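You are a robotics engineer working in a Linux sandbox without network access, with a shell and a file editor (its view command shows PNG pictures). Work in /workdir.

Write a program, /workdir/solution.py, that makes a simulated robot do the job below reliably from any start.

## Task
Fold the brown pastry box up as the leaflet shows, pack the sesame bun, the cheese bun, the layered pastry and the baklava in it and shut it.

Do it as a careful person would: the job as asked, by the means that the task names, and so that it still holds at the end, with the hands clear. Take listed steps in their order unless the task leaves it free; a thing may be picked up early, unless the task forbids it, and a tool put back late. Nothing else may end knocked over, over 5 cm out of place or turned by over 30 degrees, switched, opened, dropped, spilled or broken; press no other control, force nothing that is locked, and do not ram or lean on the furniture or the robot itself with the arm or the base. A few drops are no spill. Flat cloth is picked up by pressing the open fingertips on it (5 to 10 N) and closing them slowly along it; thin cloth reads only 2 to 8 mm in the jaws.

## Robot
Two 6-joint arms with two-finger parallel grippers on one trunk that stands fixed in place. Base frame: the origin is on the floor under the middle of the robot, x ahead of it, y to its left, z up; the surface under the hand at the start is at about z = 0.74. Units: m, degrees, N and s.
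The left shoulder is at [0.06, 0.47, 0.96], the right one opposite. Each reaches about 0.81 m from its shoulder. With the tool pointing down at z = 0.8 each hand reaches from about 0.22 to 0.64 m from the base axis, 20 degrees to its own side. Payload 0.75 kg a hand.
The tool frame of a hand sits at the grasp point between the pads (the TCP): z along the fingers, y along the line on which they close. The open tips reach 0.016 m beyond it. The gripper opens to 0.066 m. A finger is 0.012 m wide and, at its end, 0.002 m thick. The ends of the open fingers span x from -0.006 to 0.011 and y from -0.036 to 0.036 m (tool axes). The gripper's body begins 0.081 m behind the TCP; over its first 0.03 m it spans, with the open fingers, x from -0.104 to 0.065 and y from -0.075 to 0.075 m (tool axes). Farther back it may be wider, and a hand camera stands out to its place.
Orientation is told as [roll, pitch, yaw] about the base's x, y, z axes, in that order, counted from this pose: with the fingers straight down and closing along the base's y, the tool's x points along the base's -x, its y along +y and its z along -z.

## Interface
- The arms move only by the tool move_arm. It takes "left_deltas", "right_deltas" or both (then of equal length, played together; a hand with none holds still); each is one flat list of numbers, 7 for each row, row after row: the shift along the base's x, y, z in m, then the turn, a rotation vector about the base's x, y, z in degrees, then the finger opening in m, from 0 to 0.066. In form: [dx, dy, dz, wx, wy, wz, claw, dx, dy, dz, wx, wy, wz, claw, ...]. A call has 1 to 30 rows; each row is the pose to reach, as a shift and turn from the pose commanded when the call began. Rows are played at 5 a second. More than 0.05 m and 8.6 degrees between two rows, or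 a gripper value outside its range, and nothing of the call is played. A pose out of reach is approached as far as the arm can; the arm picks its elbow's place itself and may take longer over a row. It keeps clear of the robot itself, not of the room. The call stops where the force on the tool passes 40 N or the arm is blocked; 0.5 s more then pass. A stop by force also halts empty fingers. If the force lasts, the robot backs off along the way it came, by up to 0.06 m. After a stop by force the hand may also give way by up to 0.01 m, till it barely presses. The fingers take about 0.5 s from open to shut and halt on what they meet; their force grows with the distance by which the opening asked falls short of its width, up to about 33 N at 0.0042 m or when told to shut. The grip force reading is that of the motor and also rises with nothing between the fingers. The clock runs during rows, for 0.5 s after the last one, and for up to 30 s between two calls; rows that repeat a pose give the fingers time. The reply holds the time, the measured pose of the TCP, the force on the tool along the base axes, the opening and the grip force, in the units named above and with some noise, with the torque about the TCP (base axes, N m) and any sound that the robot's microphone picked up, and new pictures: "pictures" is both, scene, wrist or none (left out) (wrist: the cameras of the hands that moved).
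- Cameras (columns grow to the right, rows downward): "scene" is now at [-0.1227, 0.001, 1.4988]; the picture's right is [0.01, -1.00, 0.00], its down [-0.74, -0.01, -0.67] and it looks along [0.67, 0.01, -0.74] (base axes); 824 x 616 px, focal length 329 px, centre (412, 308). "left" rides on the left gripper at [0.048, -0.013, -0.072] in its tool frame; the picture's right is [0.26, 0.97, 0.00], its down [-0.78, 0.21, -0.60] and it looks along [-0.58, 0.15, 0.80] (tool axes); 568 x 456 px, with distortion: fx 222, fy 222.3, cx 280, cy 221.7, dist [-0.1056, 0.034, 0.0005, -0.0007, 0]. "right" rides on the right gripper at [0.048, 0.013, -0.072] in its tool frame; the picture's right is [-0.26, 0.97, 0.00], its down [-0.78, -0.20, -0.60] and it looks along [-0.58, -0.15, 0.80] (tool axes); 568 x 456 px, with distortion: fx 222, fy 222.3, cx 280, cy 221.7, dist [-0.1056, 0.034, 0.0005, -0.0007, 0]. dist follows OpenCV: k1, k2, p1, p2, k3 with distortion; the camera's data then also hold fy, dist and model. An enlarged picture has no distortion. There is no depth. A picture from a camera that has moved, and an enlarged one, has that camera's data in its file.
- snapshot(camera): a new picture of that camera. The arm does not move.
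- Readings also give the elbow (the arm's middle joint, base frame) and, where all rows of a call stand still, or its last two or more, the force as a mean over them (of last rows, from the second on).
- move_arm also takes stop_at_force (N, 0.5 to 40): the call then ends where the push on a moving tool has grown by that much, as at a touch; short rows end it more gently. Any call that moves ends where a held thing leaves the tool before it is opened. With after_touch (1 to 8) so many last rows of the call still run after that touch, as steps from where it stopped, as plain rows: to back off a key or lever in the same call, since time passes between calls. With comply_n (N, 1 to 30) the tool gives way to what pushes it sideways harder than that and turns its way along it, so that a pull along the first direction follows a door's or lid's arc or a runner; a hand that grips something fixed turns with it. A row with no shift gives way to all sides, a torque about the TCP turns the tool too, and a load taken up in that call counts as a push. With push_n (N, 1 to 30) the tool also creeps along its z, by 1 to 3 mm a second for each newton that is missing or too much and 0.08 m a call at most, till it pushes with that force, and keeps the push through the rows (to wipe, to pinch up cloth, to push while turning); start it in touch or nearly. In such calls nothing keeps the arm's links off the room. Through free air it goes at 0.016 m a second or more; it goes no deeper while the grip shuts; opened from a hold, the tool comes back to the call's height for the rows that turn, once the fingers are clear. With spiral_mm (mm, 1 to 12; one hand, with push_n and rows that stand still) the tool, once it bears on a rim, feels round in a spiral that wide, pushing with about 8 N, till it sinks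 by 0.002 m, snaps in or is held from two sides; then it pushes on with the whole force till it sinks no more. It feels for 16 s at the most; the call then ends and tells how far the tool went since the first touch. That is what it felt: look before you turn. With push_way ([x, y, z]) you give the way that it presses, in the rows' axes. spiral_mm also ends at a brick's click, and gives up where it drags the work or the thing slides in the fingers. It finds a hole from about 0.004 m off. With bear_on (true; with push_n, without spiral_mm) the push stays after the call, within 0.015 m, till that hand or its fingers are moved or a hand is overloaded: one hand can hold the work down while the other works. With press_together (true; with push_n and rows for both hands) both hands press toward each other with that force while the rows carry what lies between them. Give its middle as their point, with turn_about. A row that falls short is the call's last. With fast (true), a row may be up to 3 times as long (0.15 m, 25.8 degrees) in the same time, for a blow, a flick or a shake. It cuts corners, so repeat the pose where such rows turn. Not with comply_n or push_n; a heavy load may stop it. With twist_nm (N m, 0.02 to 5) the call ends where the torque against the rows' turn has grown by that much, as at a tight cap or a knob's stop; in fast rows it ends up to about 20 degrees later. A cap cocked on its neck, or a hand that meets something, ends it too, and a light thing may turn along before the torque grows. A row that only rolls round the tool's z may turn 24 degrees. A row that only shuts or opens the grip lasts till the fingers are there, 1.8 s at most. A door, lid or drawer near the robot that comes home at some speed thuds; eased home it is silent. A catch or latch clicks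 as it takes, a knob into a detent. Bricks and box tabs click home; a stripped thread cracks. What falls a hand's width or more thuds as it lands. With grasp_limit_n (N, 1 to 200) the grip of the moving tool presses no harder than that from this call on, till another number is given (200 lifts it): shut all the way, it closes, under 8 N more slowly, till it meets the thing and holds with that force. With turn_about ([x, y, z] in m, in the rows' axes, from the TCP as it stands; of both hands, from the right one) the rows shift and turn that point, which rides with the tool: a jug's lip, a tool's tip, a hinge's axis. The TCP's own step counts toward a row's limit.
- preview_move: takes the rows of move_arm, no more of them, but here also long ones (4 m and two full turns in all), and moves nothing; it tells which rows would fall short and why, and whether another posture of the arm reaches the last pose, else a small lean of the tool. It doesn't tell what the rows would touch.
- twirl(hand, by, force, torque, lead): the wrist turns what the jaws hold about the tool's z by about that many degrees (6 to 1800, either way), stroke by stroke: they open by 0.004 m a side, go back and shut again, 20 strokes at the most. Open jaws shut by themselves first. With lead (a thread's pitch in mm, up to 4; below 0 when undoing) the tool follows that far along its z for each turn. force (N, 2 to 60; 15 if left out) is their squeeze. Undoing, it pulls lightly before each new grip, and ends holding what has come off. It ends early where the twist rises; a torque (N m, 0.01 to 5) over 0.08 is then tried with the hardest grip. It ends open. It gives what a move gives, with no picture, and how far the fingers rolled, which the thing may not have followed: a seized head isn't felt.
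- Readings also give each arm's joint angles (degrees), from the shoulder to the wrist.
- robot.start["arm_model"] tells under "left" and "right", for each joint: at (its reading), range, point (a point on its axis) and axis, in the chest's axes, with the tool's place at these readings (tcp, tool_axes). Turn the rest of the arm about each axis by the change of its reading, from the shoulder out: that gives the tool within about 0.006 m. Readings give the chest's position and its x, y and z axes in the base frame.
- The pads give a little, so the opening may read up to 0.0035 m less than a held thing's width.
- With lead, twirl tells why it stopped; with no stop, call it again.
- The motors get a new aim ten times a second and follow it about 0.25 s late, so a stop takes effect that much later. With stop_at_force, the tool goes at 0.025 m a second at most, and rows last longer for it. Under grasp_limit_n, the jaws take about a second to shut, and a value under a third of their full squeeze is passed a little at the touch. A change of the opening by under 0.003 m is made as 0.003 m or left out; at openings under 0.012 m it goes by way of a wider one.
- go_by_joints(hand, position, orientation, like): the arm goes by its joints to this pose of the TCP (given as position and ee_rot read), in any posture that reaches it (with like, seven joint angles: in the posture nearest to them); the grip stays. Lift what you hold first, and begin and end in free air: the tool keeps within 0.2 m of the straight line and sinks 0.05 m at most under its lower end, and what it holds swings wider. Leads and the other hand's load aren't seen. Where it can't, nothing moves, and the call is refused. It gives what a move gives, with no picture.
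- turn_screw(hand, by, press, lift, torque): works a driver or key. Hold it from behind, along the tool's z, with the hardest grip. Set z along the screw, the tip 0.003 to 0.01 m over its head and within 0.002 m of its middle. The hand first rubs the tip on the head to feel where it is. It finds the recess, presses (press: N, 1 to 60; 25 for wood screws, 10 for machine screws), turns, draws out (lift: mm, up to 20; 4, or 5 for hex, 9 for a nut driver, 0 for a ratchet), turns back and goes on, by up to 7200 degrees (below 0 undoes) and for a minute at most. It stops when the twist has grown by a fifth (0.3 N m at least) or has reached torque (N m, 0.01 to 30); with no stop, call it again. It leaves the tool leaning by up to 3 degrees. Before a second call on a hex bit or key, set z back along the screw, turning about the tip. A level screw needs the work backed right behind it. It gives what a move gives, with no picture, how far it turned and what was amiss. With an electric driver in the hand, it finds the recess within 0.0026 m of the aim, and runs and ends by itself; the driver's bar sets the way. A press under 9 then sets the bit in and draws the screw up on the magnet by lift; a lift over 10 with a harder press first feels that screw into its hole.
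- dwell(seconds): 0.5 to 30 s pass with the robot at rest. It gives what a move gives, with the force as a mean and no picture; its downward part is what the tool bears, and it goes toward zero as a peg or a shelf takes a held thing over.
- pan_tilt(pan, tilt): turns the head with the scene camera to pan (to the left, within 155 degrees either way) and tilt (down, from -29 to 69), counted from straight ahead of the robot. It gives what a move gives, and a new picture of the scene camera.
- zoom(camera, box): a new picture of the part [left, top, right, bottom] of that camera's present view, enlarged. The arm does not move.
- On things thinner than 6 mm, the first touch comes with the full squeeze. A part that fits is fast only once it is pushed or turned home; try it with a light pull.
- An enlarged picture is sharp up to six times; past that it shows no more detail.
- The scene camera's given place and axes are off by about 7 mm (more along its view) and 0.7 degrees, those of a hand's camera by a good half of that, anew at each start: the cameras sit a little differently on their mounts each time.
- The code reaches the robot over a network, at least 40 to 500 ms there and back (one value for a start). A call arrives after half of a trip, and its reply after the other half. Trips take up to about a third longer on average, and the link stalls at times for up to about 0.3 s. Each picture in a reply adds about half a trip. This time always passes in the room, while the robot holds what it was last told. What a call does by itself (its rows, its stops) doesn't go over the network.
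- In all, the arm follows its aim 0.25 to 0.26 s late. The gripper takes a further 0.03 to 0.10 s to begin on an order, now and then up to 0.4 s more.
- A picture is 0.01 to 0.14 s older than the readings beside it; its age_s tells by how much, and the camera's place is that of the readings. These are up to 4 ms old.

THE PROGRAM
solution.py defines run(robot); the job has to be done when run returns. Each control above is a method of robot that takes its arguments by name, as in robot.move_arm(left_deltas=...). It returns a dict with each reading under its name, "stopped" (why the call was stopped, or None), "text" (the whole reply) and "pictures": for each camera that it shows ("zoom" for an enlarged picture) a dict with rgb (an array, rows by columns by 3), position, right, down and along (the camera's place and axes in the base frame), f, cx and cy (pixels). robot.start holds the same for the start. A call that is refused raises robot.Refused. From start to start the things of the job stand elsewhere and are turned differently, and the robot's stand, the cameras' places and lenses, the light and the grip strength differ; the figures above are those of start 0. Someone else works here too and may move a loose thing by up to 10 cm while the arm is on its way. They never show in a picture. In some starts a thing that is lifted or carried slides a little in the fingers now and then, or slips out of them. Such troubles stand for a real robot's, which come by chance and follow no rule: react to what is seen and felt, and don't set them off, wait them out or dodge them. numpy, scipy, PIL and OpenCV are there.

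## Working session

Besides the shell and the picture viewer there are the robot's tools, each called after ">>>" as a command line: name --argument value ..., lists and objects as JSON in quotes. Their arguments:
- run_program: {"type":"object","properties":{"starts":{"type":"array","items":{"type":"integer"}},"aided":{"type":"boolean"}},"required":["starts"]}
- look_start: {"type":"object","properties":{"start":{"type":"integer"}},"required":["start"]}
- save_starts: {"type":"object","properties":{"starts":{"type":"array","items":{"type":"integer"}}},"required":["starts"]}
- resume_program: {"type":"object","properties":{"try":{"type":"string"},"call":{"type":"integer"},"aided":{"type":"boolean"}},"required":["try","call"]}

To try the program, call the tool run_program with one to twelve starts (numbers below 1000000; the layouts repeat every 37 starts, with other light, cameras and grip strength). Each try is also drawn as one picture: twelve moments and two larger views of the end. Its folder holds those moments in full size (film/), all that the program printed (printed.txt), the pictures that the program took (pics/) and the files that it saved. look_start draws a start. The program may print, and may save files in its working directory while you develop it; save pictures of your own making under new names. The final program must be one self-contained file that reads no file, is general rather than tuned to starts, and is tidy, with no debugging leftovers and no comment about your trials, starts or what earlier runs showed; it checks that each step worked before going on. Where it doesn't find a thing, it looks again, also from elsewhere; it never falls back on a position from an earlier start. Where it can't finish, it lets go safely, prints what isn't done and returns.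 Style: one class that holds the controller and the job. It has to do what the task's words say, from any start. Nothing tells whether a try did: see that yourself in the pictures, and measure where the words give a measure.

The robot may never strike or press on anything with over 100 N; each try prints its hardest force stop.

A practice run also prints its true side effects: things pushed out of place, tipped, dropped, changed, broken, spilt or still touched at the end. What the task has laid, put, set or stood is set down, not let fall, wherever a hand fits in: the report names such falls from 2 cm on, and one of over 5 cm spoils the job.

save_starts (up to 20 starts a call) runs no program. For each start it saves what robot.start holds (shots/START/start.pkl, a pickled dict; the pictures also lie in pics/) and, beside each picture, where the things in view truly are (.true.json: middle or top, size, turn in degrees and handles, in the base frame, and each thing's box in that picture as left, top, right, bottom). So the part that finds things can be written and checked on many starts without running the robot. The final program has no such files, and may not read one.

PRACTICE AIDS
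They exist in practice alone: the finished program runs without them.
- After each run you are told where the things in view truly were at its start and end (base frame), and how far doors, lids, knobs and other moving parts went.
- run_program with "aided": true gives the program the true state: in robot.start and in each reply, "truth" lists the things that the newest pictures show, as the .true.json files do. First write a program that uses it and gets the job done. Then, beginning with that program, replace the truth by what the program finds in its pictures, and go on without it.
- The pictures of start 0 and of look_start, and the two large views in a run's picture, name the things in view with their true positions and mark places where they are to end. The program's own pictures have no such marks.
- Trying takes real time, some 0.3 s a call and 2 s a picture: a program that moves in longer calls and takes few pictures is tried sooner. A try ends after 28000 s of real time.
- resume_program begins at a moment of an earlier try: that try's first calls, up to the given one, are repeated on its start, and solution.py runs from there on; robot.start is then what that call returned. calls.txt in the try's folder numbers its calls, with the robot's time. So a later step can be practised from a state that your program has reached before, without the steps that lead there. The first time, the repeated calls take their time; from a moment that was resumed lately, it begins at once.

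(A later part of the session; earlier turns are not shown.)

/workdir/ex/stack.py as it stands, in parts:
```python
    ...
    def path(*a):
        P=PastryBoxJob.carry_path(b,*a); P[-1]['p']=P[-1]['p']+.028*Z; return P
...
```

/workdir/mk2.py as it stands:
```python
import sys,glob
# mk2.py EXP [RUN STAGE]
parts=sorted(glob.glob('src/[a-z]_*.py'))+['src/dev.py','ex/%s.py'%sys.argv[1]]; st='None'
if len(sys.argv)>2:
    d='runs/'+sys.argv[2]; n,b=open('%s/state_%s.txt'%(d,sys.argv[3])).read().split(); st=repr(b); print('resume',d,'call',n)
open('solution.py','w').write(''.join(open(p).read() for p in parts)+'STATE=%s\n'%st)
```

>>> run_program --starts '[112,115,116,117,120,124,127,128,129,113,119,122]'

```text
start 112: the program ran to its end; ended at 1042 s after 399 calls; force stops 0; side effects: none; picture: runs/091_start112/film.png
truly, at the start (base frame, m): brown pastry box middle [0.452, 0.129, 0.741], turned -12.0 degrees; sesame bun middle [0.425, -0.237, 0.759], turned -153.0 degrees; brown pastry box inside top [0.452, 0.131, 0.743], turned -12.0 degrees; cheese bun middle [0.399, -0.367, 0.759], turned -153.0 degrees; layered pastry middle [0.352, -0.274, 0.757], turned -153.0 degrees; baklava middle [0.472, -0.33, 0.756], turned -153.0 degrees; brown pastry box left front ear middle [0.317, 0.038, 0.741], turned to -0.0 degrees (shut 90.0, open 0.0); brown pastry box wall top middle [0.421, -0.016, 0.741], turned to -0.0 degrees (shut 90.0, open 0.0); brown pastry box left side middle [0.341, 0.153, 0.741], turned to 0.0 degrees (shut 90.0, open 0.0); brown pastry box front wall middle [0.427, 0.013, 0.741], turned to -0.0 degrees (shut 90.0, open 0.0); brown pastry box inner wall middle [0.415, -0.045, 0.741], turned to -0.0 degrees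 (shut 90.0, open 0.0); pastry pan middle [0.412, -0.302, 0.744], turned -153.0 degrees; brown pastry box right front ear middle [0.538, -0.01, 0.741], turned to -0.0 degrees (shut 90.0, open 0.0); brown pastry box left back ear middle [0.366, 0.268, 0.741], turned to 0.0 degrees (shut 90.0, open 0.0); brown pastry box right side middle [0.563, 0.105, 0.741], turned to 0.0 degrees (shut 90.0, open 0.0); brown pastry box back wall middle [0.477, 0.245, 0.741], turned to -0.0 degrees (shut 90.0, open 0.0)
truly, at the end (base frame, m): brown pastry box middle [0.356, 0.102, 0.741], turned -1.0 degrees; brown pastry box inside top [0.356, 0.104, 0.743], turned -1.0 degrees; pastry pan middle [0.412, -0.302, 0.744], turned -153.0 degrees; brown pastry box left back ear middle [0.3, 0.192, 0.768], turned to 89.5 degrees (shut 90.0, open 0.0); brown pastry box back wall middle [0.357, 0.195, 0.768], turned to 87.6 degrees (shut 90.0, open 0.0); brown pastry box right back ear middle [0.414, 0.19, 0.768], turned to 89.5 degrees (shut 90.0, open 0.0)
truly, parts that move: brown pastry box left front ear turns from 90 (shut) to 0 (open) degrees: -0 at the start, -74.4 to 152.4 on the way, 89.6 at the end; brown pastry box wall top turns from 90 (shut) to 0 (open) degrees: -0 at the start, -0.1 to 95.1 on the way, 94.8 at the end; brown pastry box left side turns from 90 (shut) to 0 (open) degrees: 0 at the start, 0 to 159.7 on the way, 90.1 at the end; brown pastry box front wall turns from 90 (shut) to 0 (open) degrees: -0 at the start, -3.1 to 90.4 on the way, 89.5 at the end; brown pastry box inner wall turns from 90 (shut) to 0 (open) degrees: -0 at the start, -0 to 109.3 on the way, 84.4 at the end; brown pastry box right front ear turns from 90 (shut) to 0 (open) degrees: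 -0 at the start, -78.9 to 149.9 on the way, 89.6 at the end; brown pastry box left back ear turns from 90 (shut) to 0 (open) degrees: 0 at the start, -74.3 to 154.7 on the way, 89.5 at the end; brown pastry box right side turns from 90 (shut) to 0 (open) degrees: 0 at the start, 0 to 161.4 on the way, 89.9 at the end
The box is folded, packed and shut.

start 115: the program ran to its end; ended at 1052 s after 368 calls; force stops 0; side effects: none; picture: runs/091_start115/film.png
truly, at the start (base frame, m): brown pastry box middle [0.313, 0.151, 0.741], turned -29.0 degrees; sesame bun middle [0.359, -0.138, 0.759], turned -91.0 degrees; brown pastry box inside top [0.314, 0.152, 0.743], turned -29.0 degrees; cheese bun middle [0.463, -0.221, 0.759], turned -91.0 degrees; layered pastry middle [0.359, -0.22, 0.757], turned -91.0 degrees; baklava middle [0.463, -0.139, 0.756], turned -91.0 degrees; brown pastry box right side middle [0.412, 0.096, 0.741], turned to 0.0 degrees (shut 90.0, open 0.0); pastry pan middle [0.411, -0.179, 0.744], turned -91.0 degrees; brown pastry box front wall middle [0.256, 0.047, 0.741], turned to -0.0 degrees (shut 90.0, open 0.0); brown pastry box right front ear middle [0.355, -0.007, 0.741], turned to -0.0 degrees (shut 90.0, open 0.0); brown pastry box back wall middle [0.371, 0.254, 0.741], turned to -0.0 degrees (shut 90.0, open 0.0); brown pastry box wall top middle [0.242, 0.021, 0.741], turned to -0.0 degrees (shut 90.0, open 0.0); brown pastry box right back ear middle [0.469, 0.199, 0.741], turned to 0.0 degrees (shut 90.0, open 0.0); brown pastry box left side middle [0.214, 0.205, 0.741], turned to -0.0 degrees (shut 90.0, open 0.0); brown pastry box inner wall middle [0.227, -0.005, 0.741], turned to 0.0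 degrees (shut 90.0, open 0.0); brown pastry box left back ear middle [0.271, 0.308, 0.741], turned to 0.0 degrees (shut 90.0, open 0.0)
truly, at the end (base frame, m): brown pastry box middle [0.353, 0.098, 0.741], turned -1.0 degrees; brown pastry box inside top [0.353, 0.1, 0.743], turned -1.0 degrees; brown pastry box back wall middle [0.355, 0.191, 0.768], turned to 87.6 degrees (shut 90.0, open 0.0); brown pastry box left back ear middle [0.298, 0.187, 0.768], turned to 89.5 degrees (shut 90.0, open 0.0); brown pastry box right back ear middle [0.412, 0.185, 0.768], turned to 89.5 degrees (shut 90.0, open 0.0)
truly, parts that move: brown pastry box right side turns from 90 (shut) to 0 (open) degrees: 0 at the start, 0 to 161.3 on the way, 90.1 at the end; brown pastry box front wall turns from 90 (shut) to 0 (open) degrees: -0 at the start, -1.2 to 90.5 on the way, 89.5 at the end; brown pastry box right front ear turns from 90 (shut) to 0 (open) degrees: -0 at the start, -78.9 to 151.9 on the way, 89.6 at the end; brown pastry box back wall turns from 90 (shut) to 0 (open) degrees: -0 at the start, -0.1 to 87.6 on the way, 87.6 at the end; brown pastry box wall top turns from 90 (shut) to 0 (open) degrees: -0 at the start, -0.1 to 95.1 on the way, 90.2 at the end; brown pastry box right back ear turns from 90 (shut) to 0 (open) degrees: 0 at the start, -78.9 to 154.5 on the way, 89.5 at the end; brown pastry box left side turns from 90 (shut) to 0 (open) degrees: -0 at the start, -0 to 160.6 on the way, 90 at the end; brown pastry box inner wall turns from 90 (shut) to 0 (open) degrees: 0 at the start, 0 to 109.3 on the way, 89 at the end
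The box is folded, packed and shut.

start 116: the program ran to its end; ended at 1037 s after 394 calls; force stops 1, the hardest at 40 N; side effects: none; picture: runs/091_start116/film.png
truly, at the start (base frame, m): brown pastry box middle [0.357, 0.152, 0.741], turned 4.0 degrees; sesame bun middle [0.457, -0.235, 0.759], turned -149.0 degrees; brown pastry box inside top [0.356, 0.154, 0.743], turned 4.0 degrees; cheese bun middle [0.441, -0.366, 0.759], turned -149.0 degrees; layered pastry middle [0.387, -0.277, 0.757], turned -149.0 degrees; baklava middle [0.511, -0.324, 0.756], turned -149.0 degrees; brown pastry box left front ear middle [0.251, 0.028, 0.741], turned to -0.0 degrees (shut 90.0, open 0.0); brown pastry box front wall middle [0.364, 0.034, 0.741], turned to -0.0 degrees (shut 90.0, open 0.0); brown pastry box wall top middle [0.366, 0.005, 0.741], turned to -0.0 degrees (shut 90.0, open 0.0); brown pastry box inner wall middle [0.368, -0.025, 0.741], turned to -0.0 degrees (shut 90.0, open 0.0); brown pastry box left side middle [0.244, 0.145, 0.741], turned to 0.0 degrees (shut 90.0, open 0.0); pastry pan middle [0.449, -0.3, 0.744], turned -149.0 degrees; brown pastry box right front ear middle [0.477, 0.042, 0.741], turned to -0.0 degrees (shut 90.0, open 0.0); brown pastry box right side middle [0.47, 0.16, 0.741], turned to 0.0 degrees (shut 90.0, open 0.0); brown pastry box left back ear middle [0.236, 0.262, 0.741], turned to 0.0 degrees (shut 90.0, open 0.0); brown pastry box back wall middle [0.349, 0.27, 0.741], turned to -0.0 degrees (shut 90.0, open 0.0)
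truly, at the end (base frame, m): brown pastry box middle [0.347, 0.097, 0.741], turned 0.0 degrees; brown pastry box inside top [0.347, 0.099, 0.743], turned 0.0 degrees; pastry pan middle [0.449, -0.3, 0.744], turned -149.0 degrees; red napkin middle [0.579, 0.675, 0.761], its own corners [[0.563, 0.674, 0.751], [0.668, 0.68, 0.741], [0.531, 0.612, 0.752], [0.474, 0.661, 0.741]], 18% lying open; brown pastry box back wall middle [0.347, 0.19, 0.768], turned to 87.6 degrees (shut 90.0, open 0.0); brown pastry box left back ear middle [0.29, 0.186, 0.768], turned to 89.5 degrees (shut 90.0, open 0.0); brown pastry box right back ear middle [0.405, 0.185, 0.768], turned to 89.5 degrees (shut 90.0, open 0.0)
truly, parts that move: brown pastry box left front ear turns from 90 (shut) to 0 (open) degrees: -0 at the start, -78.3 to 151.3 on the way, 89.6 at the end; brown pastry box front wall turns from 90 (shut) to 0 (open) degrees: -0 at the start, -1.9 to 90.4 on the way, 89.5 at the end; brown pastry box wall top turns from 90 (shut) to 0 (open) degrees: -0 at the start, -0.1 to 95.1 on the way, 94.6 at the end; brown pastry box inner wall turns from 90 (shut) to 0 (open) degrees: -0 at the start, -0 to 102 on the way, 84.6 at the end; brown pastry box left side turns from 90 (shut) to 0 (open) degrees: 0 at the start, 0 to 160.9 on the way, 89.7 at the end; brown pastry box right front ear turns from 90 (shut) to 0 (open) degrees: -0 at the start, -78.9 to 149.5 on the way, 89.6 at the end; brown pastry box right side turns from 90 (shut) to 0 (open) degrees: 0 at the start, 0 to 161.4 on the way, 89.9 at the end; brown pastry box left back ear turns from 90 (shut) to 0 (open) degrees: 0 at the start, -78.2 to 150.4 on the way, 89.5 at the end
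Starting over, as the arm was stopped: stopped in row 4 (left hand): the force on the tool passed its limit at 40 N (the readings are from after the stop); the commanded pose is now the measured one.
The box is folded, packed and shut.

start 117: the program ran to its end; ended at 1143 s after 452 calls; force stops 2, the hardest at 40 N; side effects: none; picture: runs/091_start117/film.png
truly, at the start (base frame, m): brown pastry box middle [0.328, 0.223, 0.741], turned 7.0 degrees; sesame bun middle [0.439, -0.078, 0.759], turned -151.0 degrees; brown pastry box inside top [0.327, 0.225, 0.743], turned 7.0 degrees; cheese bun middle [0.418, -0.208, 0.759], turned -151.0 degrees; layered pastry middle [0.368, -0.118, 0.757], turned -151.0 degrees; baklava middle [0.49, -0.169, 0.756], turned -151.0 degrees; brown pastry box front wall middle [0.342, 0.106, 0.741], turned to -0.0 degrees (shut 90.0, open 0.0); brown pastry box wall top middle [0.346, 0.076, 0.741], turned to -0.0 degrees (shut 90.0, open 0.0); brown pastry box left front ear middle [0.23, 0.093, 0.741], turned to -0.0 degrees (shut 90.0, open 0.0); brown pastry box left side middle [0.215, 0.209, 0.741], turned to -0.0 degrees (shut 90.0, open 0.0); brown pastry box inner wall middle [0.349, 0.047, 0.741], turned to -0.0 degrees (shut 90.0, open 0.0); brown pastry box right front ear middle [0.454, 0.12, 0.741], turned to -0.0 degrees (shut 90.0, open 0.0); brown pastry box right side middle [0.44, 0.237, 0.741], turned to -0.0 degrees (shut 90.0, open 0.0); brown pastry box back wall middle [0.313, 0.341, 0.741], turned to -0.0 degrees (shut 90.0, open 0.0); pastry pan middle [0.429, -0.143, 0.744], turned -151.0 degrees; brown pastry box left back ear middle [0.201, 0.326, 0.741], turned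 to 0.0 degrees (shut 90.0, open 0.0)
truly, at the end (base frame, m): brown pastry box middle [0.347, 0.106, 0.741], turned 0.0 degrees; brown pastry box inside top [0.347, 0.108, 0.743], turned 0.0 degrees; brown pastry box left back ear middle [0.29, 0.194, 0.768], turned to 89.5 degrees (shut 90.0, open 0.0); brown pastry box back wall middle [0.347, 0.199, 0.768], turned to 87.6 degrees (shut 90.0, open 0.0); brown pastry box right back ear middle [0.404, 0.195, 0.768], turned to 89.5 degrees (shut 90.0, open 0.0)
truly, parts that move: brown pastry box front wall turns from 90 (shut) to 0 (open) degrees: -0 at the start, -1.3 to 90.5 on the way, 89.5 at the end; brown pastry box wall top turns from 90 (shut) to 0 (open) degrees: -0 at the start, -0.1 to 95 on the way, 94.7 at the end; brown pastry box left front ear turns from 90 (shut) to 0 (open) degrees: -0 at the start, -78.9 to 152.4 on the way, 89.6 at the end; brown pastry box left side turns from 90 (shut) to 0 (open) degrees: -0 at the start, -0 to 161.6 on the way, 89.8 at the end; brown pastry box inner wall turns from 90 (shut) to 0 (open) degrees: -0 at the start, -0 to 109.7 on the way, 84.5 at the end; brown pastry box right front ear turns from 90 (shut) to 0 (open) degrees: -0 at the start, -78.9 to 151.7 on the way, 89.6 at the end; brown pastry box right side turns from 90 (shut) to 0 (open) degrees: -0 at the start, -0 to 161.4 on the way, 89.8 at the end; brown pastry box back wall turns from 90 (shut) to 0 (open) degrees: -0 at the start, -2.7 to 87.6 on the way, 87.6 at the end
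Starting over, as the arm was stopped: stopped in row 17 (left hand): the force on the tool passed its limit at 40 N (the readings are from after the stop); the commanded pose is now the measured one.
Starting over, as the arm was stopped: stopped in row 18 (left hand): the force on the tool passed its limit at 40 N (the readings are from after the stop); the commanded pose is now the measured one.
The box is folded, packed and shut.

start 120: the program ran to its end; ended at 1141 s after 414 calls; force stops 0; side effects: none; picture: runs/091_start120/film.png
truly, at the start (base frame, m): brown pastry box middle [0.442, 0.266, 0.741], turned 16.0 degrees; sesame bun middle [0.525, -0.134, 0.759], turned 146.0 degrees; brown pastry box inside top [0.441, 0.268, 0.743], turned 16.0 degrees; cheese bun middle [0.399, -0.174, 0.759], turned 146.0 degrees; layered pastry middle [0.458, -0.088, 0.757], turned 146.0 degrees; baklava middle [0.466, -0.22, 0.756], turned 146.0 degrees; brown pastry box left front ear middle [0.365, 0.123, 0.741], turned to -0.0 degrees (shut 90.0, open 0.0); brown pastry box left side middle [0.333, 0.236, 0.741], turned to 0.0 degrees (shut 90.0, open 0.0); brown pastry box front wall middle [0.474, 0.153, 0.741], turned to -0.0 degrees (shut 90.0, open 0.0); brown pastry box wall top middle [0.482, 0.124, 0.741], turned to -0.0 degrees (shut 90.0, open 0.0); brown pastry box inner wall middle [0.49, 0.096, 0.741], turned to -0.0 degrees (shut 90.0, open 0.0); brown pastry box left back ear middle [0.301, 0.349, 0.741], turned to 0.0 degrees (shut 90.0, open 0.0); pastry pan middle [0.462, -0.154, 0.744], turned 146.0 degrees; brown pastry box back wall middle [0.41, 0.38, 0.741], turned to -0.0 degrees (shut 90.0, open 0.0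); brown pastry box right front ear middle [0.583, 0.184, 0.741], turned to -0.0 degrees (shut 90.0, open 0.0); brown pastry box right side middle [0.551, 0.297, 0.741], turned to 0.0 degrees (shut 90.0, open 0.0)
truly, at the end (base frame, m): brown pastry box middle [0.355, 0.103, 0.741], turned 1.0 degrees; brown pastry box inside top [0.355, 0.105, 0.743], turned 1.0 degrees; brown pastry box back wall middle [0.354, 0.196, 0.768], turned to 87.6 degrees (shut 90.0, open 0.0); brown pastry box left back ear middle [0.296, 0.191, 0.768], turned to 89.5 degrees (shut 90.0, open 0.0); brown pastry box right back ear middle [0.411, 0.192, 0.768], turned to 89.5 degrees (shut 90.0, open 0.0)
truly, parts that move: brown pastry box left front ear turns from 90 (shut) to 0 (open) degrees: -0 at the start, -77.2 to 150.8 on the way, 89.6 at the end; brown pastry box left side turns from 90 (shut) to 0 (open) degrees: 0 at the start, 0 to 160.6 on the way, 89.5 at the end; brown pastry box front wall turns from 90 (shut) to 0 (open) degrees: -0 at the start, -1.5 to 90.5 on the way, 89.5 at the end; brown pastry box wall top turns from 90 (shut) to 0 (open) degrees: -0 at the start, -0.1 to 94.9 on the way, 90.5 at the end; brown pastry box inner wall turns from 90 (shut) to 0 (open) degrees: -0 at the start, -0 to 110.4 on the way, 88.7 at the end; brown pastry box left back ear turns from 90 (shut) to 0 (open) degrees: 0 at the start, -77.2 to 153.2 on the way, 89.5 at the end; brown pastry box back wall turns from 90 (shut) to 0 (open) degrees: -0 at the start, -0 to 87.6 on the way, 87.6 at the end; brown pastry box right front ear turns from 90 (shut) to 0 (open) degrees: -0 at the start, -78.9 to 152.6 on the way, 89.6 at the end
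The box is folded, packed and shut.

start 124: the program ran to its end; ended at 1050 s after 416 calls; force stops 0; side effects: none; picture: runs/091_start124/film.png
truly, at the start (base frame, m): brown pastry box middle [0.521, 0.216, 0.741], turned 9.0 degrees; sesame bun middle [0.482, -0.166, 0.759], turned -14.0 degrees; brown pastry box inside top [0.521, 0.218, 0.743], turned 9.0 degrees; cheese bun middle [0.587, -0.085, 0.759], turned -14.0 degrees; layered pastry middle [0.561, -0.186, 0.757], turned -14.0 degrees; baklava middle [0.507, -0.065, 0.756], turned -14.0 degrees; pastry pan middle [0.534, -0.125, 0.744], turned -14.0 degrees; brown pastry box left side middle [0.409, 0.198, 0.741], turned to 0.0 degrees (shut 90.0, open 0.0); brown pastry box left front ear middle [0.428, 0.082, 0.741], turned to -0.0 degrees (shut 90.0, open 0.0); brown pastry box left back ear middle [0.391, 0.315, 0.741], turned to 0.0 degrees (shut 90.0, open 0.0); brown pastry box inner wall middle [0.549, 0.041, 0.741], turned to -0.0 degrees (shut 90.0, open 0.0); brown pastry box front wall middle [0.54, 0.099, 0.741], turned to -0.0 degrees (shut 90.0, open 0.0); brown pastry box wall top middle [0.544, 0.07, 0.741], turned to -0.0 degrees (shut 90.0, open 0.0); brown pastry box back wall middle [0.502, 0.333, 0.741], turned to -0.0 degrees (shut 90.0, open 0.0); brown pastry box left lid wing middle [0.383, 0.432, 0.741], turned to 0.0 degrees (shut 90.0, open 0.0); brown pastry box right side middle [0.633, 0.234, 0.741], turned to 0.0 degrees (shut 90.0, open 0.0)
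truly, at the end (base frame, m): brown pastry box middle [0.345, 0.116, 0.741], turned -2.0 degrees; brown pastry box inside top [0.345, 0.117, 0.743], turned -2.0 degrees; brown pastry box left back ear middle [0.291, 0.206, 0.768], turned to 89.5 degrees (shut 90.0, open 0.0); brown pastry box back wall middle [0.349, 0.208, 0.768], turned to 87.6 degrees (shut 90.0, open 0.0); brown pastry box right back ear middle [0.405, 0.202, 0.768], turned to 89.5 degrees (shut 90.0, open 0.0)
truly, parts that move: brown pastry box left side turns from 90 (shut) to 0 (open) degrees: 0 at the start, 0 to 159.7 on the way, 89.7 at the end; brown pastry box left front ear turns from 90 (shut) to 0 (open) degrees: -0 at the start, -74.2 to 152.2 on the way, 89.6 at the end; brown pastry box left back ear turns from 90 (shut) to 0 (open) degrees: 0 at the start, -74.1 to 154.8 on the way, 89.5 at the end; brown pastry box inner wall turns from 90 (shut) to 0 (open) degrees: -0 at the start, -0 to 109.5 on the way, 88 at the end; brown pastry box front wall turns from 90 (shut) to 0 (open) degrees: -0 at the start, -1.4 to 90.4 on the way, 89.5 at the end; brown pastry box wall top turns from 90 (shut) to 0 (open) degrees: -0 at the start, -0.1 to 95 on the way, 91.2 at the end; brown pastry box back wall turns from 90 (shut) to 0 (open) degrees: -0 at the start, -0 to 87.6 on the way, 87.6 at the end; brown pastry box left lid wing turns from 90 (shut) to 0 (open) degrees: 0 at the start, 0 to 158.1 on the way, 88.2 at the end
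The box is folded, packed and shut.

start 127: the program ran to its end; ended at 1448 s after 490 calls; force stops 0; side effects: none; picture: runs/091_start127/film.png
truly, at the start (base frame, m): brown pastry box middle [0.282, 0.054, 0.741], turned 11.0 degrees; sesame bun middle [0.353, -0.289, 0.759], turned -114.0 degrees; brown pastry box inside top [0.282, 0.055, 0.743], turned 11.0 degrees; cheese bun middle [0.415, -0.405, 0.759], turned -114.0 degrees; layered pastry middle [0.32, -0.364, 0.757], turned -114.0 degrees; baklava middle [0.448, -0.33, 0.756], turned -114.0 degrees; brown pastry box front wall middle [0.304, -0.063, 0.741], turned to -0.0 degrees (shut 90.0, open 0.0); brown pastry box wall top middle [0.309, -0.092, 0.741], turned to -0.0 degrees (shut 90.0, open 0.0); brown pastry box inner wall middle [0.315, -0.121, 0.741], turned to -0.0 degrees (shut 90.0, open 0.0); brown pastry box left front ear middle [0.192, -0.083, 0.741], turned to -0.0 degrees (shut 90.0, open 0.0); brown pastry box right front ear middle [0.415, -0.041, 0.741], turned to -0.0 degrees (shut 90.0, open 0.0); brown pastry box left side middle [0.171, 0.033, 0.741], turned to 0.0 degrees (shut 90.0, open 0.0); brown pastry box right side middle [0.393, 0.074, 0.741], turned to 0.0 degrees (shut 90.0, open 0.0); pastry pan middle [0.384, -0.347, 0.744], turned -114.0 degrees; brown pastry box back wall middle [0.26, 0.17, 0.741], turned to -0.0 degrees (shut 90.0, open 0.0); brown pastry box left back ear middle [0.149, 0.148, 0.741], turned to 0.0 degrees (shut 90.0, open 0.0)
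truly, at the end (base frame, m): brown pastry box middle [0.347, 0.101, 0.741], turned -2.0 degrees; brown pastry box inside top [0.347, 0.103, 0.743], turned -2.0 degrees; pastry pan middle [0.384, -0.347, 0.744], turned -114.0 degrees; red napkin middle [0.529, 0.625, 0.761], its own corners [[0.513, 0.624, 0.751], [0.618, 0.63, 0.741], [0.481, 0.562, 0.752], [0.424, 0.611, 0.741]], 18% lying open; brown pastry box left back ear middle [0.292, 0.191, 0.768], turned to 89.5 degrees (shut 90.0, open 0.0); brown pastry box back wall middle [0.349, 0.194, 0.768], turned to 87.6 degrees (shut 90.0, open 0.0); brown pastry box right back ear middle [0.407, 0.188, 0.768], turned to 89.5 degrees (shut 90.0, open 0.0)
truly, parts that move: brown pastry box front wall turns from 90 (shut) to 0 (open) degrees: -0 at the start, -2 to 90.4 on the way, 89.5 at the end; brown pastry box wall top turns from 90 (shut) to 0 (open) degrees: -0 at the start, -0.1 to 95.1 on the way, 94.8 at the end; brown pastry box inner wall turns from 90 (shut) to 0 (open) degrees: -0 at the start, -0 to 102.5 on the way, 84.4 at the end; brown pastry box left front ear turns from 90 (shut) to 0 (open) degrees: -0 at the start, -78.8 to 151.2 on the way, 89.6 at the end; brown pastry box right front ear turns from 90 (shut) to 0 (open) degrees: -0 at the start, -78.9 to 150.8 on the way, 89.6 at the end; brown pastry box left side turns from 90 (shut) to 0 (open) degrees: 0 at the start, 0 to 161.1 on the way, 89.8 at the end; brown pastry box right side turns from 90 (shut) to 0 (open) degrees: 0 at the start, 0 to 161.4 on the way, 89.8 at the end; brown pastry box back wall turns from 90 (shut) to 0 (open) degrees: -0 at the start, -0 to 87.6 on the way, 87.6 at the end
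Starting over, as the arm was stopped: stopped in row 12 (left hand): the arm was blocked; the commanded pose is now the measured one.
Starting over, as the arm was stopped: stopped in row 21 (right hand): the held thing left the tool; the commanded pose is now the measured one.
The box is folded, packed and shut.

start 128: the program ran to its end; ended at 983 s after 390 calls; force stops 0; side effects: none; picture: runs/091_start128/film.png
truly, at the start (base frame, m): brown pastry box middle [0.344, 0.017, 0.741], turned -29.0 degrees; sesame bun middle [0.369, -0.236, 0.759], turned -122.0 degrees; brown pastry box inside top [0.345, 0.019, 0.743], turned -29.0 degrees; cheese bun middle [0.414, -0.361, 0.759], turned -122.0 degrees; layered pastry middle [0.325, -0.306, 0.757], turned -122.0 degrees; baklava middle [0.457, -0.291, 0.756], turned -122.0 degrees; brown pastry box left side middle [0.245, 0.072, 0.741], turned to -0.0 degrees (shut 90.0, open 0.0); brown pastry box front wall middle [0.286, -0.086, 0.741], turned to -0.0 degrees (shut 90.0, open 0.0); brown pastry box left front ear middle [0.188, -0.03, 0.741], turned to -0.0 degrees (shut 90.0, open 0.0); brown pastry box wall top middle [0.272, -0.112, 0.741], turned to -0.0 degrees (shut 90.0, open 0.0); brown pastry box inner wall middle [0.258, -0.138, 0.741], turned to 0.0 degrees (shut 90.0, open 0.0); pastry pan middle [0.391, -0.299, 0.744], turned -122.0 degrees; brown pastry box back wall middle [0.402, 0.121, 0.741], turned to -0.0 degrees (shut 90.0, open 0.0); brown pastry box right side middle [0.443, -0.038, 0.741], turned to -0.0 degrees (shut 90.0, open 0.0); brown pastry box left back ear middle [0.302, 0.175, 0.741], turned to 0.0 degrees (shut 90.0, open 0.0);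 brown pastry box right front ear middle [0.385, -0.14, 0.741], turned to -0.0 degrees (shut 90.0, open 0.0)
truly, at the end (base frame, m): brown pastry box middle [0.35, 0.107, 0.742], turned 0.0 degrees; brown pastry box inside top [0.35, 0.109, 0.743], turned 0.0 degrees; pastry pan middle [0.391, -0.299, 0.744], turned -122.0 degrees; brown pastry box back wall middle [0.351, 0.2, 0.768], turned to 87.6 degrees (shut 90.0, open 0.0); brown pastry box left back ear middle [0.293, 0.196, 0.768], turned to 89.5 degrees (shut 90.0, open 0.0); brown pastry box right back ear middle [0.408, 0.196, 0.768], turned to 89.5 degrees (shut 90.0, open 0.0); red napkin middle [0.629, 0.625, 0.761], its own corners [[0.613, 0.625, 0.751], [0.718, 0.63, 0.741], [0.581, 0.562, 0.752], [0.524, 0.611, 0.741]], 18% lying open
truly, parts that move: brown pastry box left side turns from 90 (shut) to 0 (open) degrees: -0 at the start, -0 to 161.3 on the way, 89.8 at the end; brown pastry box front wall turns from 90 (shut) to 0 (open) degrees: -0 at the start, -2.8 to 90.4 on the way, 89.5 at the end; brown pastry box left front ear turns from 90 (shut) to 0 (open) degrees: -0 at the start, -78.9 to 151.3 on the way, 89.6 at the end; brown pastry box wall top turns from 90 (shut) to 0 (open) degrees: -0 at the start, -0.1 to 95 on the way, 94.9 at the end; brown pastry box inner wall turns from 90 (shut) to 0 (open) degrees: 0 at the start, 0 to 102.4 on the way, 84.3 at the end; brown pastry box back wall turns from 90 (shut) to 0 (open) degrees: -0 at the start, -0 to 87.6 on the way, 87.6 at the end; brown pastry box right side turns from 90 (shut) to 0 (open) degrees: -0 at the start, -0 to 161.2 on the way, 89.9 at the end; brown pastry box left back ear turns from 90 (shut) to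 0 (open) degrees: 0 at the start, -78.9 to 156.9 on the way, 89.5 at the end
The box is folded, packed and shut.

start 129: the program ran to its end; ended at 1137 s after 414 calls; force stops 0; side effects: none; picture: runs/091_start129/film.png
truly, at the start (base frame, m): brown pastry box middle [0.267, 0.122, 0.741], turned -8.0 degrees; sesame bun middle [0.444, -0.15, 0.759], turned -117.0 degrees; brown pastry box inside top [0.267, 0.124, 0.743], turned -8.0 degrees; cheese bun middle [0.499, -0.27, 0.759], turned -117.0 degrees; layered pastry middle [0.407, -0.224, 0.757], turned -117.0 degrees; baklava middle [0.536, -0.197, 0.756], turned -117.0 degrees; brown pastry box right side middle [0.379, 0.106, 0.741], turned to -0.0 degrees (shut 90.0, open 0.0); brown pastry box right front ear middle [0.362, -0.011, 0.741], turned to -0.0 degrees (shut 90.0, open 0.0); brown pastry box front wall middle [0.25, 0.005, 0.741], turned to -0.0 degrees (shut 90.0, open 0.0); brown pastry box right back ear middle [0.396, 0.222, 0.741], turned to 0.0 degrees (shut 90.0, open 0.0); pastry pan middle [0.472, -0.21, 0.744], turned -117.0 degrees; brown pastry box back wall middle [0.284, 0.239, 0.741], turned to -0.0 degrees (shut 90.0, open 0.0); brown pastry box wall top middle [0.245, -0.025, 0.741], turned to -0.0 degrees (shut 90.0, open 0.0); brown pastry box inner wall middle [0.241, -0.054, 0.741], turned to -0.0 degrees (shut 90.0, open 0.0); brown pastry box left side middle [0.155, 0.138, 0.741], turned to -0.0 degrees (shut 90.0, open 0.0); brown pastry box left back ear middle [0.172, 0.255, 0.741], turned to 0.0 degrees (shut 90.0, open 0.0)
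truly, at the end (base frame, m): brown pastry box middle [0.348, 0.104, 0.741], turned -1.0 degrees; brown pastry box inside top [0.348, 0.105, 0.743], turned -1.0 degrees; brown pastry box back wall middle [0.35, 0.196, 0.768], turned to 87.6 degrees (shut 90.0, open 0.0); brown pastry box left back ear middle [0.293, 0.193, 0.768], turned to 89.5 degrees (shut 90.0, open 0.0); brown pastry box right back ear middle [0.407, 0.191, 0.768], turned to 89.5 degrees (shut 90.0, open 0.0); red napkin middle [0.579, 0.725, 0.761], its own corners [[0.563, 0.724, 0.751], [0.668, 0.73, 0.741], [0.531, 0.662, 0.752], [0.474, 0.711, 0.741]], 18% lying open
truly, parts that move: brown pastry box right side turns from 90 (shut) to 0 (open) degrees: -0 at the start, -0 to 161.3 on the way, 90 at the end; brown pastry box right front ear turns from 90 (shut) to 0 (open) degrees: -0 at the start, -78.9 to 150.8 on the way, 89.6 at the end; brown pastry box front wall turns from 90 (shut) to 0 (open) degrees: -0 at the start, -2.1 to 90.4 on the way, 89.5 at the end; brown pastry box right back ear turns from 90 (shut) to 0 (open) degrees: 0 at the start, -78.9 to 153.5 on the way, 89.5 at the end; brown pastry box back wall turns from 90 (shut) to 0 (open) degrees: -0 at the start, -0 to 87.6 on the way, 87.6 at the end; brown pastry box wall top turns from 90 (shut) to 0 (open) degrees: -0 at the start, -0.1 to 95.1 on the way, 94.8 at the end; brown pastry box inner wall turns from 90 (shut) to 0 (open) degrees: -0 at the start, -0 to 109.9 on the way, 84.4 at the end; brown pastry box left side turns from 90 (shut) to 0 (open) degrees: -0 at the start, -0 to 160.9 on the way, 89.7 at the end
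Starting over, as the arm was stopped: stopped in row 5 (right hand): the held thing left the tool; the commanded pose is now the measured one.
Starting over, as the right hand has met something on its way down.
The box is folded, packed and shut.

start 113: the program ran to its end; ended at 1048 s after 428 calls; force stops 1, the hardest at 40 N; side effects: none; picture: runs/091_start113/film.png
truly, at the start (base frame, m): brown pastry box middle [0.34, 0.149, 0.741], turned -10.0 degrees; sesame bun middle [0.328, -0.268, 0.759], turned 34.0 degrees; brown pastry box inside top [0.34, 0.151, 0.743], turned -10.0 degrees; cheese bun middle [0.337, -0.136, 0.759], turned 34.0 degrees; layered pastry middle [0.396, -0.222, 0.757], turned 34.0 degrees; baklava middle [0.27, -0.182, 0.756], turned 34.0 degrees; pastry pan middle [0.333, -0.202, 0.744], turned 34.0 degrees; brown pastry box front wall middle [0.32, 0.033, 0.741], turned to -0.0 degrees (shut 90.0, open 0.0); brown pastry box left front ear middle [0.209, 0.052, 0.741], turned to -0.0 degrees (shut 90.0, open 0.0); brown pastry box wall top middle [0.315, 0.003, 0.741], turned to -0.0 degrees (shut 90.0, open 0.0); brown pastry box left side middle [0.228, 0.168, 0.741], turned to -0.0 degrees (shut 90.0, open 0.0); brown pastry box inner wall middle [0.31, -0.026, 0.741], turned to -0.0 degrees (shut 90.0, open 0.0); brown pastry box right front ear middle [0.432, 0.014, 0.741], turned to -0.0 degrees (shut 90.0, open 0.0); brown pastry box right side middle [0.452, 0.13, 0.741], turned to -0.0 degrees (shut 90.0, open 0.0); brown pastry box back wall middle [0.36, 0.266, 0.741], turned to -0.0 degrees (shut 90.0, open 0.0); brown pastry box left back ear middle [0.248, 0.284, 0.741], turned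 to 0.0 degrees (shut 90.0, open 0.0)
truly, at the end (base frame, m): brown pastry box middle [0.354, 0.095, 0.741], turned 0.0 degrees; brown pastry box inside top [0.354, 0.097, 0.743], turned 0.0 degrees; red napkin middle [0.579, 0.675, 0.761], its own corners [[0.563, 0.674, 0.751], [0.668, 0.68, 0.741], [0.531, 0.612, 0.752], [0.474, 0.661, 0.741]], 18% lying open; brown pastry box back wall middle [0.354, 0.188, 0.768], turned to 87.6 degrees (shut 90.0, open 0.0); brown pastry box left back ear middle [0.297, 0.184, 0.768], turned to 89.5 degrees (shut 90.0, open 0.0); pastry pan middle [0.336, -0.206, 0.744], turned 31.0 degrees; brown pastry box right back ear middle [0.411, 0.183, 0.768], turned to 89.5 degrees (shut 90.0, open 0.0)
truly, parts that move: brown pastry box front wall turns from 90 (shut) to 0 (open) degrees: -0 at the start, -2 to 90.5 on the way, 89.5 at the end; brown pastry box left front ear turns from 90 (shut) to 0 (open) degrees: -0 at the start, -78.9 to 150.3 on the way, 89.6 at the end; brown pastry box wall top turns from 90 (shut) to 0 (open) degrees: -0 at the start, -0.1 to 95.1 on the way, 94.8 at the end; brown pastry box left side turns from 90 (shut) to 0 (open) degrees: -0 at the start, -0 to 161.4 on the way, 89.8 at the end; brown pastry box inner wall turns from 90 (shut) to 0 (open) degrees: -0 at the start, -0 to 109.5 on the way, 84.4 at the end; brown pastry box right front ear turns from 90 (shut) to 0 (open) degrees: -0 at the start, -78.5 to 149.2 on the way, 89.6 at the end; brown pastry box right side turns from 90 (shut) to 0 (open) degrees: -0 at the start, -0 to 161 on the way, 89.8 at the end; brown pastry box back wall turns from 90 (shut) to 0 (open) degrees: -0 at the start, -0.1 to 87.6 on the way, 87.6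 at the end
Starting over, as the arm was stopped: stopped in row 3 (right hand): the force on the tool passed its limit at 40 N (the readings are from after the stop); the commanded pose is now the measured one.
The box is folded, packed and shut.

start 119: the program ran to its end; ended at 1059 s after 383 calls; force stops 0; side effects: none; picture: runs/091_start119/film.png
truly, at the start (base frame, m): brown pastry box middle [0.357, 0.08, 0.741], turned -9.0 degrees; sesame bun middle [0.424, -0.33, 0.759], turned 119.0 degrees; brown pastry box inside top [0.357, 0.082, 0.743], turned -9.0 degrees; cheese bun middle [0.293, -0.309, 0.759], turned 119.0 degrees; layered pastry middle [0.384, -0.259, 0.757], turned 119.0 degrees; baklava middle [0.333, -0.381, 0.756], turned 119.0 degrees; brown pastry box front wall middle [0.337, -0.037, 0.741], turned to -0.0 degrees (shut 90.0, open 0.0); brown pastry box left front ear middle [0.226, -0.017, 0.741], turned to -0.0 degrees (shut 90.0, open 0.0); brown pastry box wall top middle [0.332, -0.066, 0.741], turned to -0.0 degrees (shut 90.0, open 0.0); brown pastry box inner wall middle [0.328, -0.095, 0.741], turned to -0.0 degrees (shut 90.0, open 0.0); brown pastry box left side middle [0.245, 0.099, 0.741], turned to 0.0 degrees (shut 90.0, open 0.0); pastry pan middle [0.358, -0.32, 0.744], turned 119.0 degrees; brown pastry box right front ear middle [0.449, -0.054, 0.741], turned to -0.0 degrees (shut 90.0, open 0.0); brown pastry box right side middle [0.468, 0.062, 0.741], turned to 0.0 degrees (shut 90.0, open 0.0); brown pastry box back wall middle [0.376, 0.197, 0.741], turned to -0.0 degrees (shut 90.0, open 0.0); brown pastry box left back ear middle [0.264, 0.215, 0.741], turned to 0.0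 degrees (shut 90.0, open 0.0)
truly, at the end (base frame, m): brown pastry box middle [0.348, 0.106, 0.742], turned 0.0 degrees; brown pastry box inside top [0.348, 0.107, 0.743], turned 0.0 degrees; pastry pan middle [0.358, -0.32, 0.744], turned 119.0 degrees; red napkin middle [0.579, 0.625, 0.761], its own corners [[0.563, 0.625, 0.751], [0.668, 0.63, 0.741], [0.531, 0.562, 0.752], [0.474, 0.611, 0.741]], 18% lying open; brown pastry box back wall middle [0.348, 0.198, 0.768], turned to 87.5 degrees (shut 90.0, open 0.0); brown pastry box left back ear middle [0.291, 0.194, 0.768], turned to 89.5 degrees (shut 90.0, open 0.0); brown pastry box right back ear middle [0.405, 0.194, 0.768], turned to 89.5 degrees (shut 90.0, open 0.0)
truly, parts that move: brown pastry box front wall turns from 90 (shut) to 0 (open) degrees: -0 at the start, -1.7 to 90.4 on the way, 89.5 at the end; brown pastry box left front ear turns from 90 (shut) to 0 (open) degrees: -0 at the start, -76.6 to 151 on the way, 89.6 at the end; brown pastry box wall top turns from 90 (shut) to 0 (open) degrees: -0 at the start, -0.1 to 95.1 on the way, 94.9 at the end; brown pastry box inner wall turns from 90 (shut) to 0 (open) degrees: -0 at the start, -0 to 109.2 on the way, 84.3 at the end; brown pastry box left side turns from 90 (shut) to 0 (open) degrees: 0 at the start, 0 to 160.4 on the way, 90 at the end; brown pastry box right front ear turns from 90 (shut) to 0 (open) degrees: -0 at the start, -78.9 to 152.8 on the way, 89.6 at the end; brown pastry box right side turns from 90 (shut) to 0 (open) degrees: 0 at the start, 0 to 161.3 on the way, 90 at the end; brown pastry box back wall turns from 90 (shut) to 0 (open) degrees: -0 at the start, -0 to 87.5 on the way, 87.5 at the end
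The box is folded, packed and shut.

start 122: the program ran to its end; ended at 1064 s after 415 calls; force stops 2, the hardest at 40 N; side effects: none; picture: runs/091_start122/film.png
truly, at the start (base frame, m): brown pastry box middle [0.322, 0.151, 0.741], turned 19.0 degrees; sesame bun middle [0.297, -0.23, 0.759], turned -9.0 degrees; brown pastry box inside top [0.322, 0.153, 0.743], turned 19.0 degrees; cheese bun middle [0.395, -0.14, 0.759], turned -9.0 degrees; layered pastry middle [0.378, -0.243, 0.757], turned -9.0 degrees; baklava middle [0.314, -0.127, 0.756], turned -9.0 degrees; pastry pan middle [0.346, -0.185, 0.744], turned -9.0 degrees; brown pastry box inner wall middle [0.38, -0.017, 0.741], turned to -0.0 degrees (shut 90.0, open 0.0); brown pastry box wall top middle [0.37, 0.011, 0.741], turned to -0.0 degrees (shut 90.0, open 0.0); brown pastry box left front ear middle [0.254, 0.003, 0.741], turned to -0.0 degrees (shut 90.0, open 0.0); brown pastry box left side middle [0.215, 0.114, 0.741], turned to 0.0 degrees (shut 90.0, open 0.0); brown pastry box front wall middle [0.361, 0.039, 0.741], turned to -0.0 degrees (shut 90.0, open 0.0); brown pastry box left back ear middle [0.177, 0.226, 0.741], turned to 0.0 degrees (shut 90.0, open 0.0); brown pastry box back wall middle [0.284, 0.263, 0.741], turned to -0.0 degrees (shut 90.0, open 0.0); brown pastry box right side middle [0.429, 0.188, 0.741], turned to -0.0 degrees (shut 90.0, open 0.0); brown pastry box right front ear middle [0.467, 0.077, 0.741], turned to -0.0 degrees (shut 90.0, open 0.0)
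truly, at the end (base frame, m): brown pastry box middle [0.353, 0.099, 0.741], turned 0.0 degrees; brown pastry box inside top [0.353, 0.1, 0.743], turned 0.0 degrees; pastry pan middle [0.346, -0.206, 0.744], turned -10.0 degrees; brown pastry box back wall middle [0.353, 0.191, 0.768], turned to 87.6 degrees (shut 90.0, open 0.0); brown pastry box left back ear middle [0.296, 0.187, 0.768], turned to 89.5 degrees (shut 90.0, open 0.0); red napkin middle [0.579, 0.725, 0.761], its own corners [[0.563, 0.724, 0.751], [0.668, 0.73, 0.741], [0.531, 0.662, 0.752], [0.474, 0.711, 0.741]], 18% lying open; brown pastry box right back ear middle [0.41, 0.187, 0.768], turned to 89.5 degrees (shut 90.0, open 0.0)
truly, parts that move: brown pastry box inner wall turns from 90 (shut) to 0 (open) degrees: -0 at the start, -0 to 101.3 on the way, 88.3 at the end; brown pastry box wall top turns from 90 (shut) to 0 (open) degrees: -0 at the start, -0.1 to 95 on the way, 90.9 at the end; brown pastry box left front ear turns from 90 (shut) to 0 (open) degrees: -0 at the start, -77 to 149.4 on the way, 89.6 at the end; brown pastry box left side turns from 90 (shut) to 0 (open) degrees: 0 at the start, 0 to 160.6 on the way, 89.9 at the end; brown pastry box front wall turns from 90 (shut) to 0 (open) degrees: -0 at the start, -1.6 to 90.5 on the way, 89.5 at the end; brown pastry box left back ear turns from 90 (shut) to 0 (open) degrees: 0 at the start, -77 to 153.8 on the way, 89.5 at the end; brown pastry box back wall turns from 90 (shut) to 0 (open) degrees: -0 at the start, -0 to 87.6 on the way, 87.6 at the end; brown pastry box right side turns from 90 (shut) to 0 (open) degrees: -0 at the start, -0 to 161.2 on the way, 90 at the end
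Starting over, as the left hand's camera does not see the flat box.
Starting over, as the arm was stopped: stopped in row 3 (right hand): the force on the tool passed its limit at 40 N (the readings are from after the stop); the commanded pose is now the measured one.
Starting over, as the arm was stopped: stopped in row 4 (left hand): the force on the tool passed its limit at 40 N (the readings are from after the stop); the commanded pose is now the measured one.
The box is folded, packed and shut.
```

```bash
cd /workdir && cp solution.py final_v091.py && cp -r src src_v091; ls runs/091_start116 runs/091_start116/film; head -c 1200 runs/091_start116/calls.txt; grep -n -i "stop" runs/091_start1{16,17,13,22,27,29}/calls.txt | cut -c1-260 | head -20
```

```text
runs/091_start116:
calls.txt
film
film.png
pics
printed.txt
solution.py

runs/091_start116/film:
00_0s.png
01_44s.png
02_72s.png
03_108s.png
04_168s.png
05_253s.png
06_318s.png
07_443s.png
08_609s.png
09_812s.png
10_908s.png
11_1037s.png
1 4.5 s move_arm
2 5.8 s pan_tilt
3 8.5 s zoom
4 13.2 s move_arm
5 16.9 s move_arm
6 20.9 s move_arm
7 24.4 s move_arm
8 28.7 s move_arm
9 33.8 s move_arm
10 38.2 s move_arm
11 38.4 s zoom
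12 44.2 s move_arm
13 47.3 s move_arm
14 50.9 s move_arm
15 54.1 s move_arm
16 57.7 s move_arm
17 60.7 s move_arm
18 66.1 s move_arm
19 66.2 s zoom
20 68.8 s move_arm
21 69.0 s zoom
22 70.5 s move_arm
23 72.1 s move_arm
24 76.8 s move_arm
25 77.0 s zoom
26 78.4 s move_arm
27 80.1 s move_arm
28 81.4 s move_arm
29 83.5 s move_arm
30 83.7 s zoom
31 86.2 s move_arm
32 88.3 s move_arm
33 88.4 s zoom
34 89.9 s move_arm
35 91.6 s move_arm
36 91.8 s zoom
37 95.9 s move_arm
38 97.1 s move_arm
39 99.4 s move_arm
40 102.1 s move_arm
41 103.3 s move_arm
42 104.6 s move_arm
43 104.7 s zoom
44 105.0 s snapshot
45 106.8 s move_arm
46 108.0 s move_arm
47 110.3 s move_arm
48 113.2 s move_arm
49 119.9 s move_arm
50 121.9 s move_arm
51 124.0 s move_arm
52 125.8 s move_arm
53 131.9 s move_arm
54 132.1 s zoom
55 137.4 s move_arm
56 137.5 s zoom
57 138.8 s move_arm
58 141.7 s move_arm
59 143.4 s move_arm
60 145.0 s move_arm
61 146.5 s move_arm
62 150.4 s move_arm
63 150.5 s zoom
64 157.2 s move_arm
65 157.4 s zoom
66 
```

```bash
cd /workdir && ls runs/091_start116/pics | tail -12; cat mont.py; cat > ends.py <<'E'
import sys,glob,os,cv2,numpy as np
run=sys.argv[1]; tiles=[]
for d in sorted(glob.glob('runs/%s_start*'%run),key=lambda d:int(d.split('start')[1])):
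    z=sorted(glob.glob(d+'/pics/*zoom*.png'),key=lambda p:int(os.path.basename(p).split('_')[0]))
    # last picture and the last count of pastries (fourth from the end)
    pair=[]
    for p in (z[-4],z[-1]):
        im=cv2.resize(cv2.imread(p),(320,240),interpolation=cv2.INTER_AREA); pair.append(im)
    t=np.hstack(pair); cv2.putText(t,d.split('start')[1],(4,18),0,.6,(0,0,255),2); tiles.append(t)
while len(tiles)%2: tiles.append(tiles[0]*0)
cv2.imwrite('m.png',np.vstack([np.hstack(tiles[i:i+2]) for i in range(0,len(tiles),2)]))
E
python3 ends.py 091
```

```text
415_right.json
415_right.png
425_zoom.json
425_zoom.png
426_zoom.json
426_zoom.png
428_zoom.json
428_zoom.png
436_zoom.json
436_zoom.png
446_zoom.json
446_zoom.png
import sys
from PIL import Image
# usage: mont.py cols width files...
cols=int(sys.argv[1]); w=int(sys.argv[2]); fs=sys.argv[3:]
h=w*3//4
W=Image.new('RGB',(cols*w,-(-len(fs)//cols)*h))
for k,f in enumerate(fs):
    im=Image.open(f); im.thumbnail((w,h),Image.LANCZOS) if im.size[0]>w or im.size[1]>h else None
    W.paste(im,((k%cols)*w,(k//cols)*h))
W.save('/workdir/m.png')
```

View /workdir/m.png

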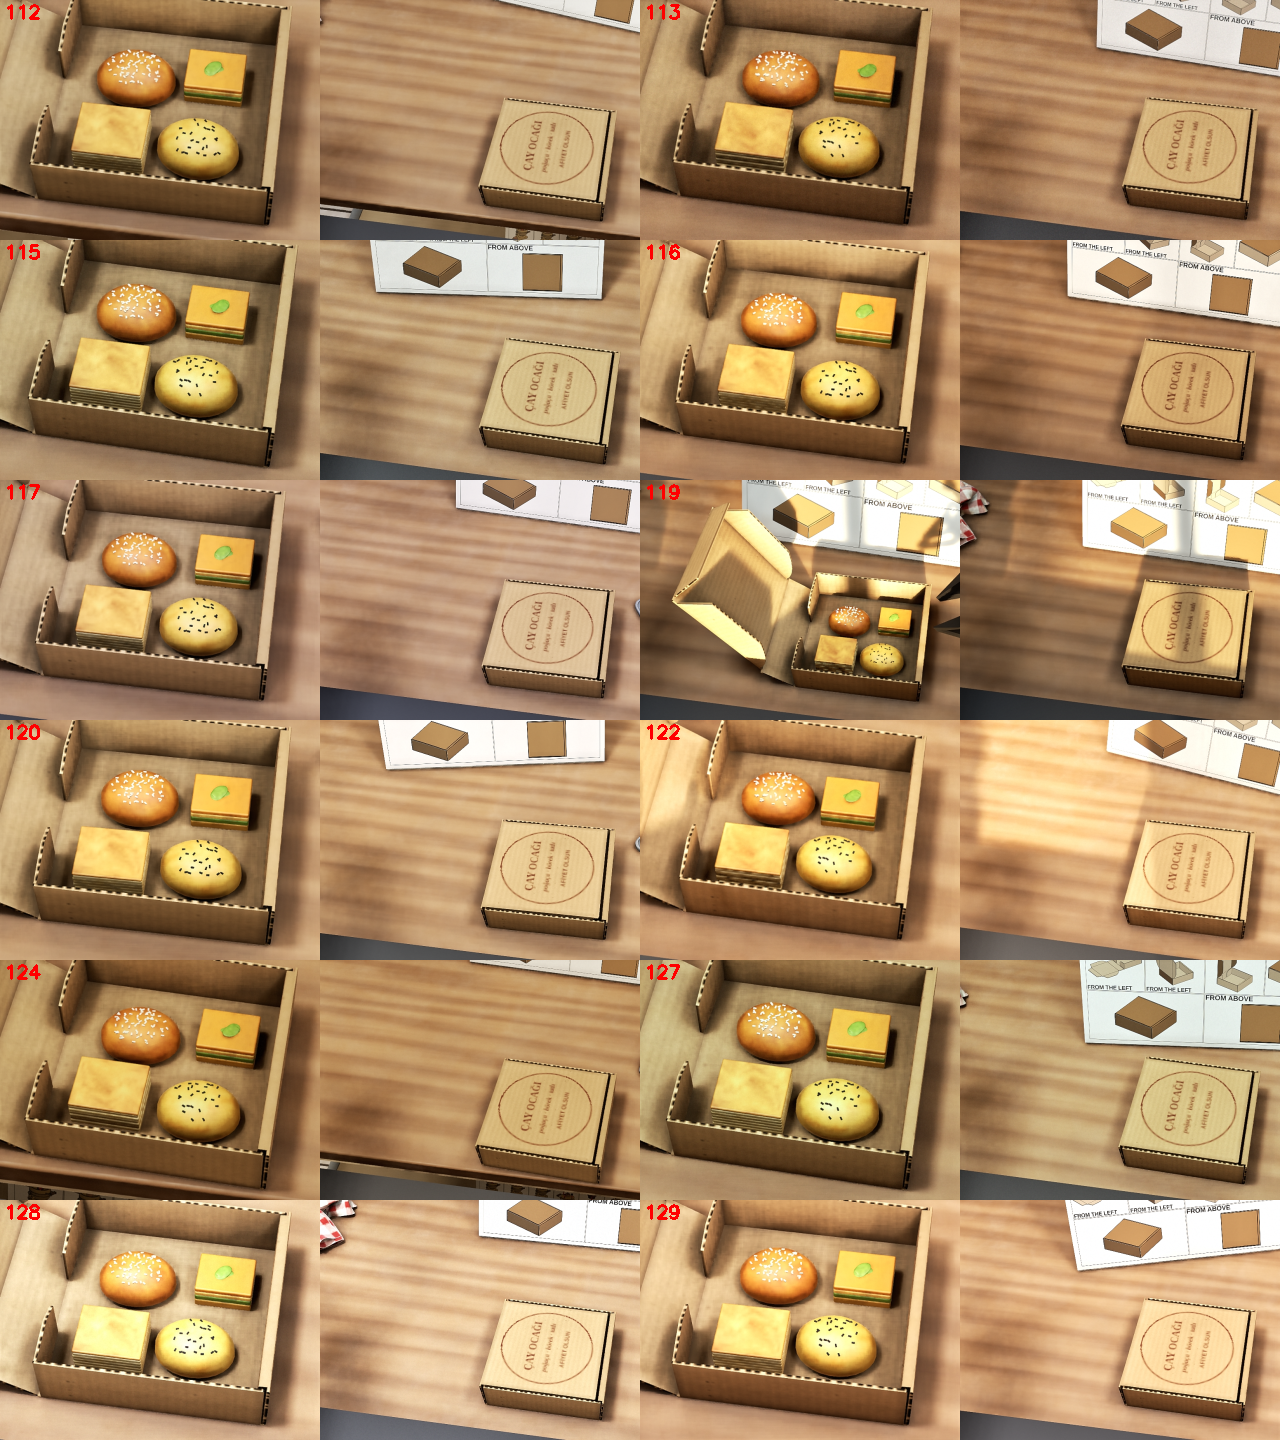

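```bash
cd /workdir && python3 mk2.py full
```

```text
(no output)
```

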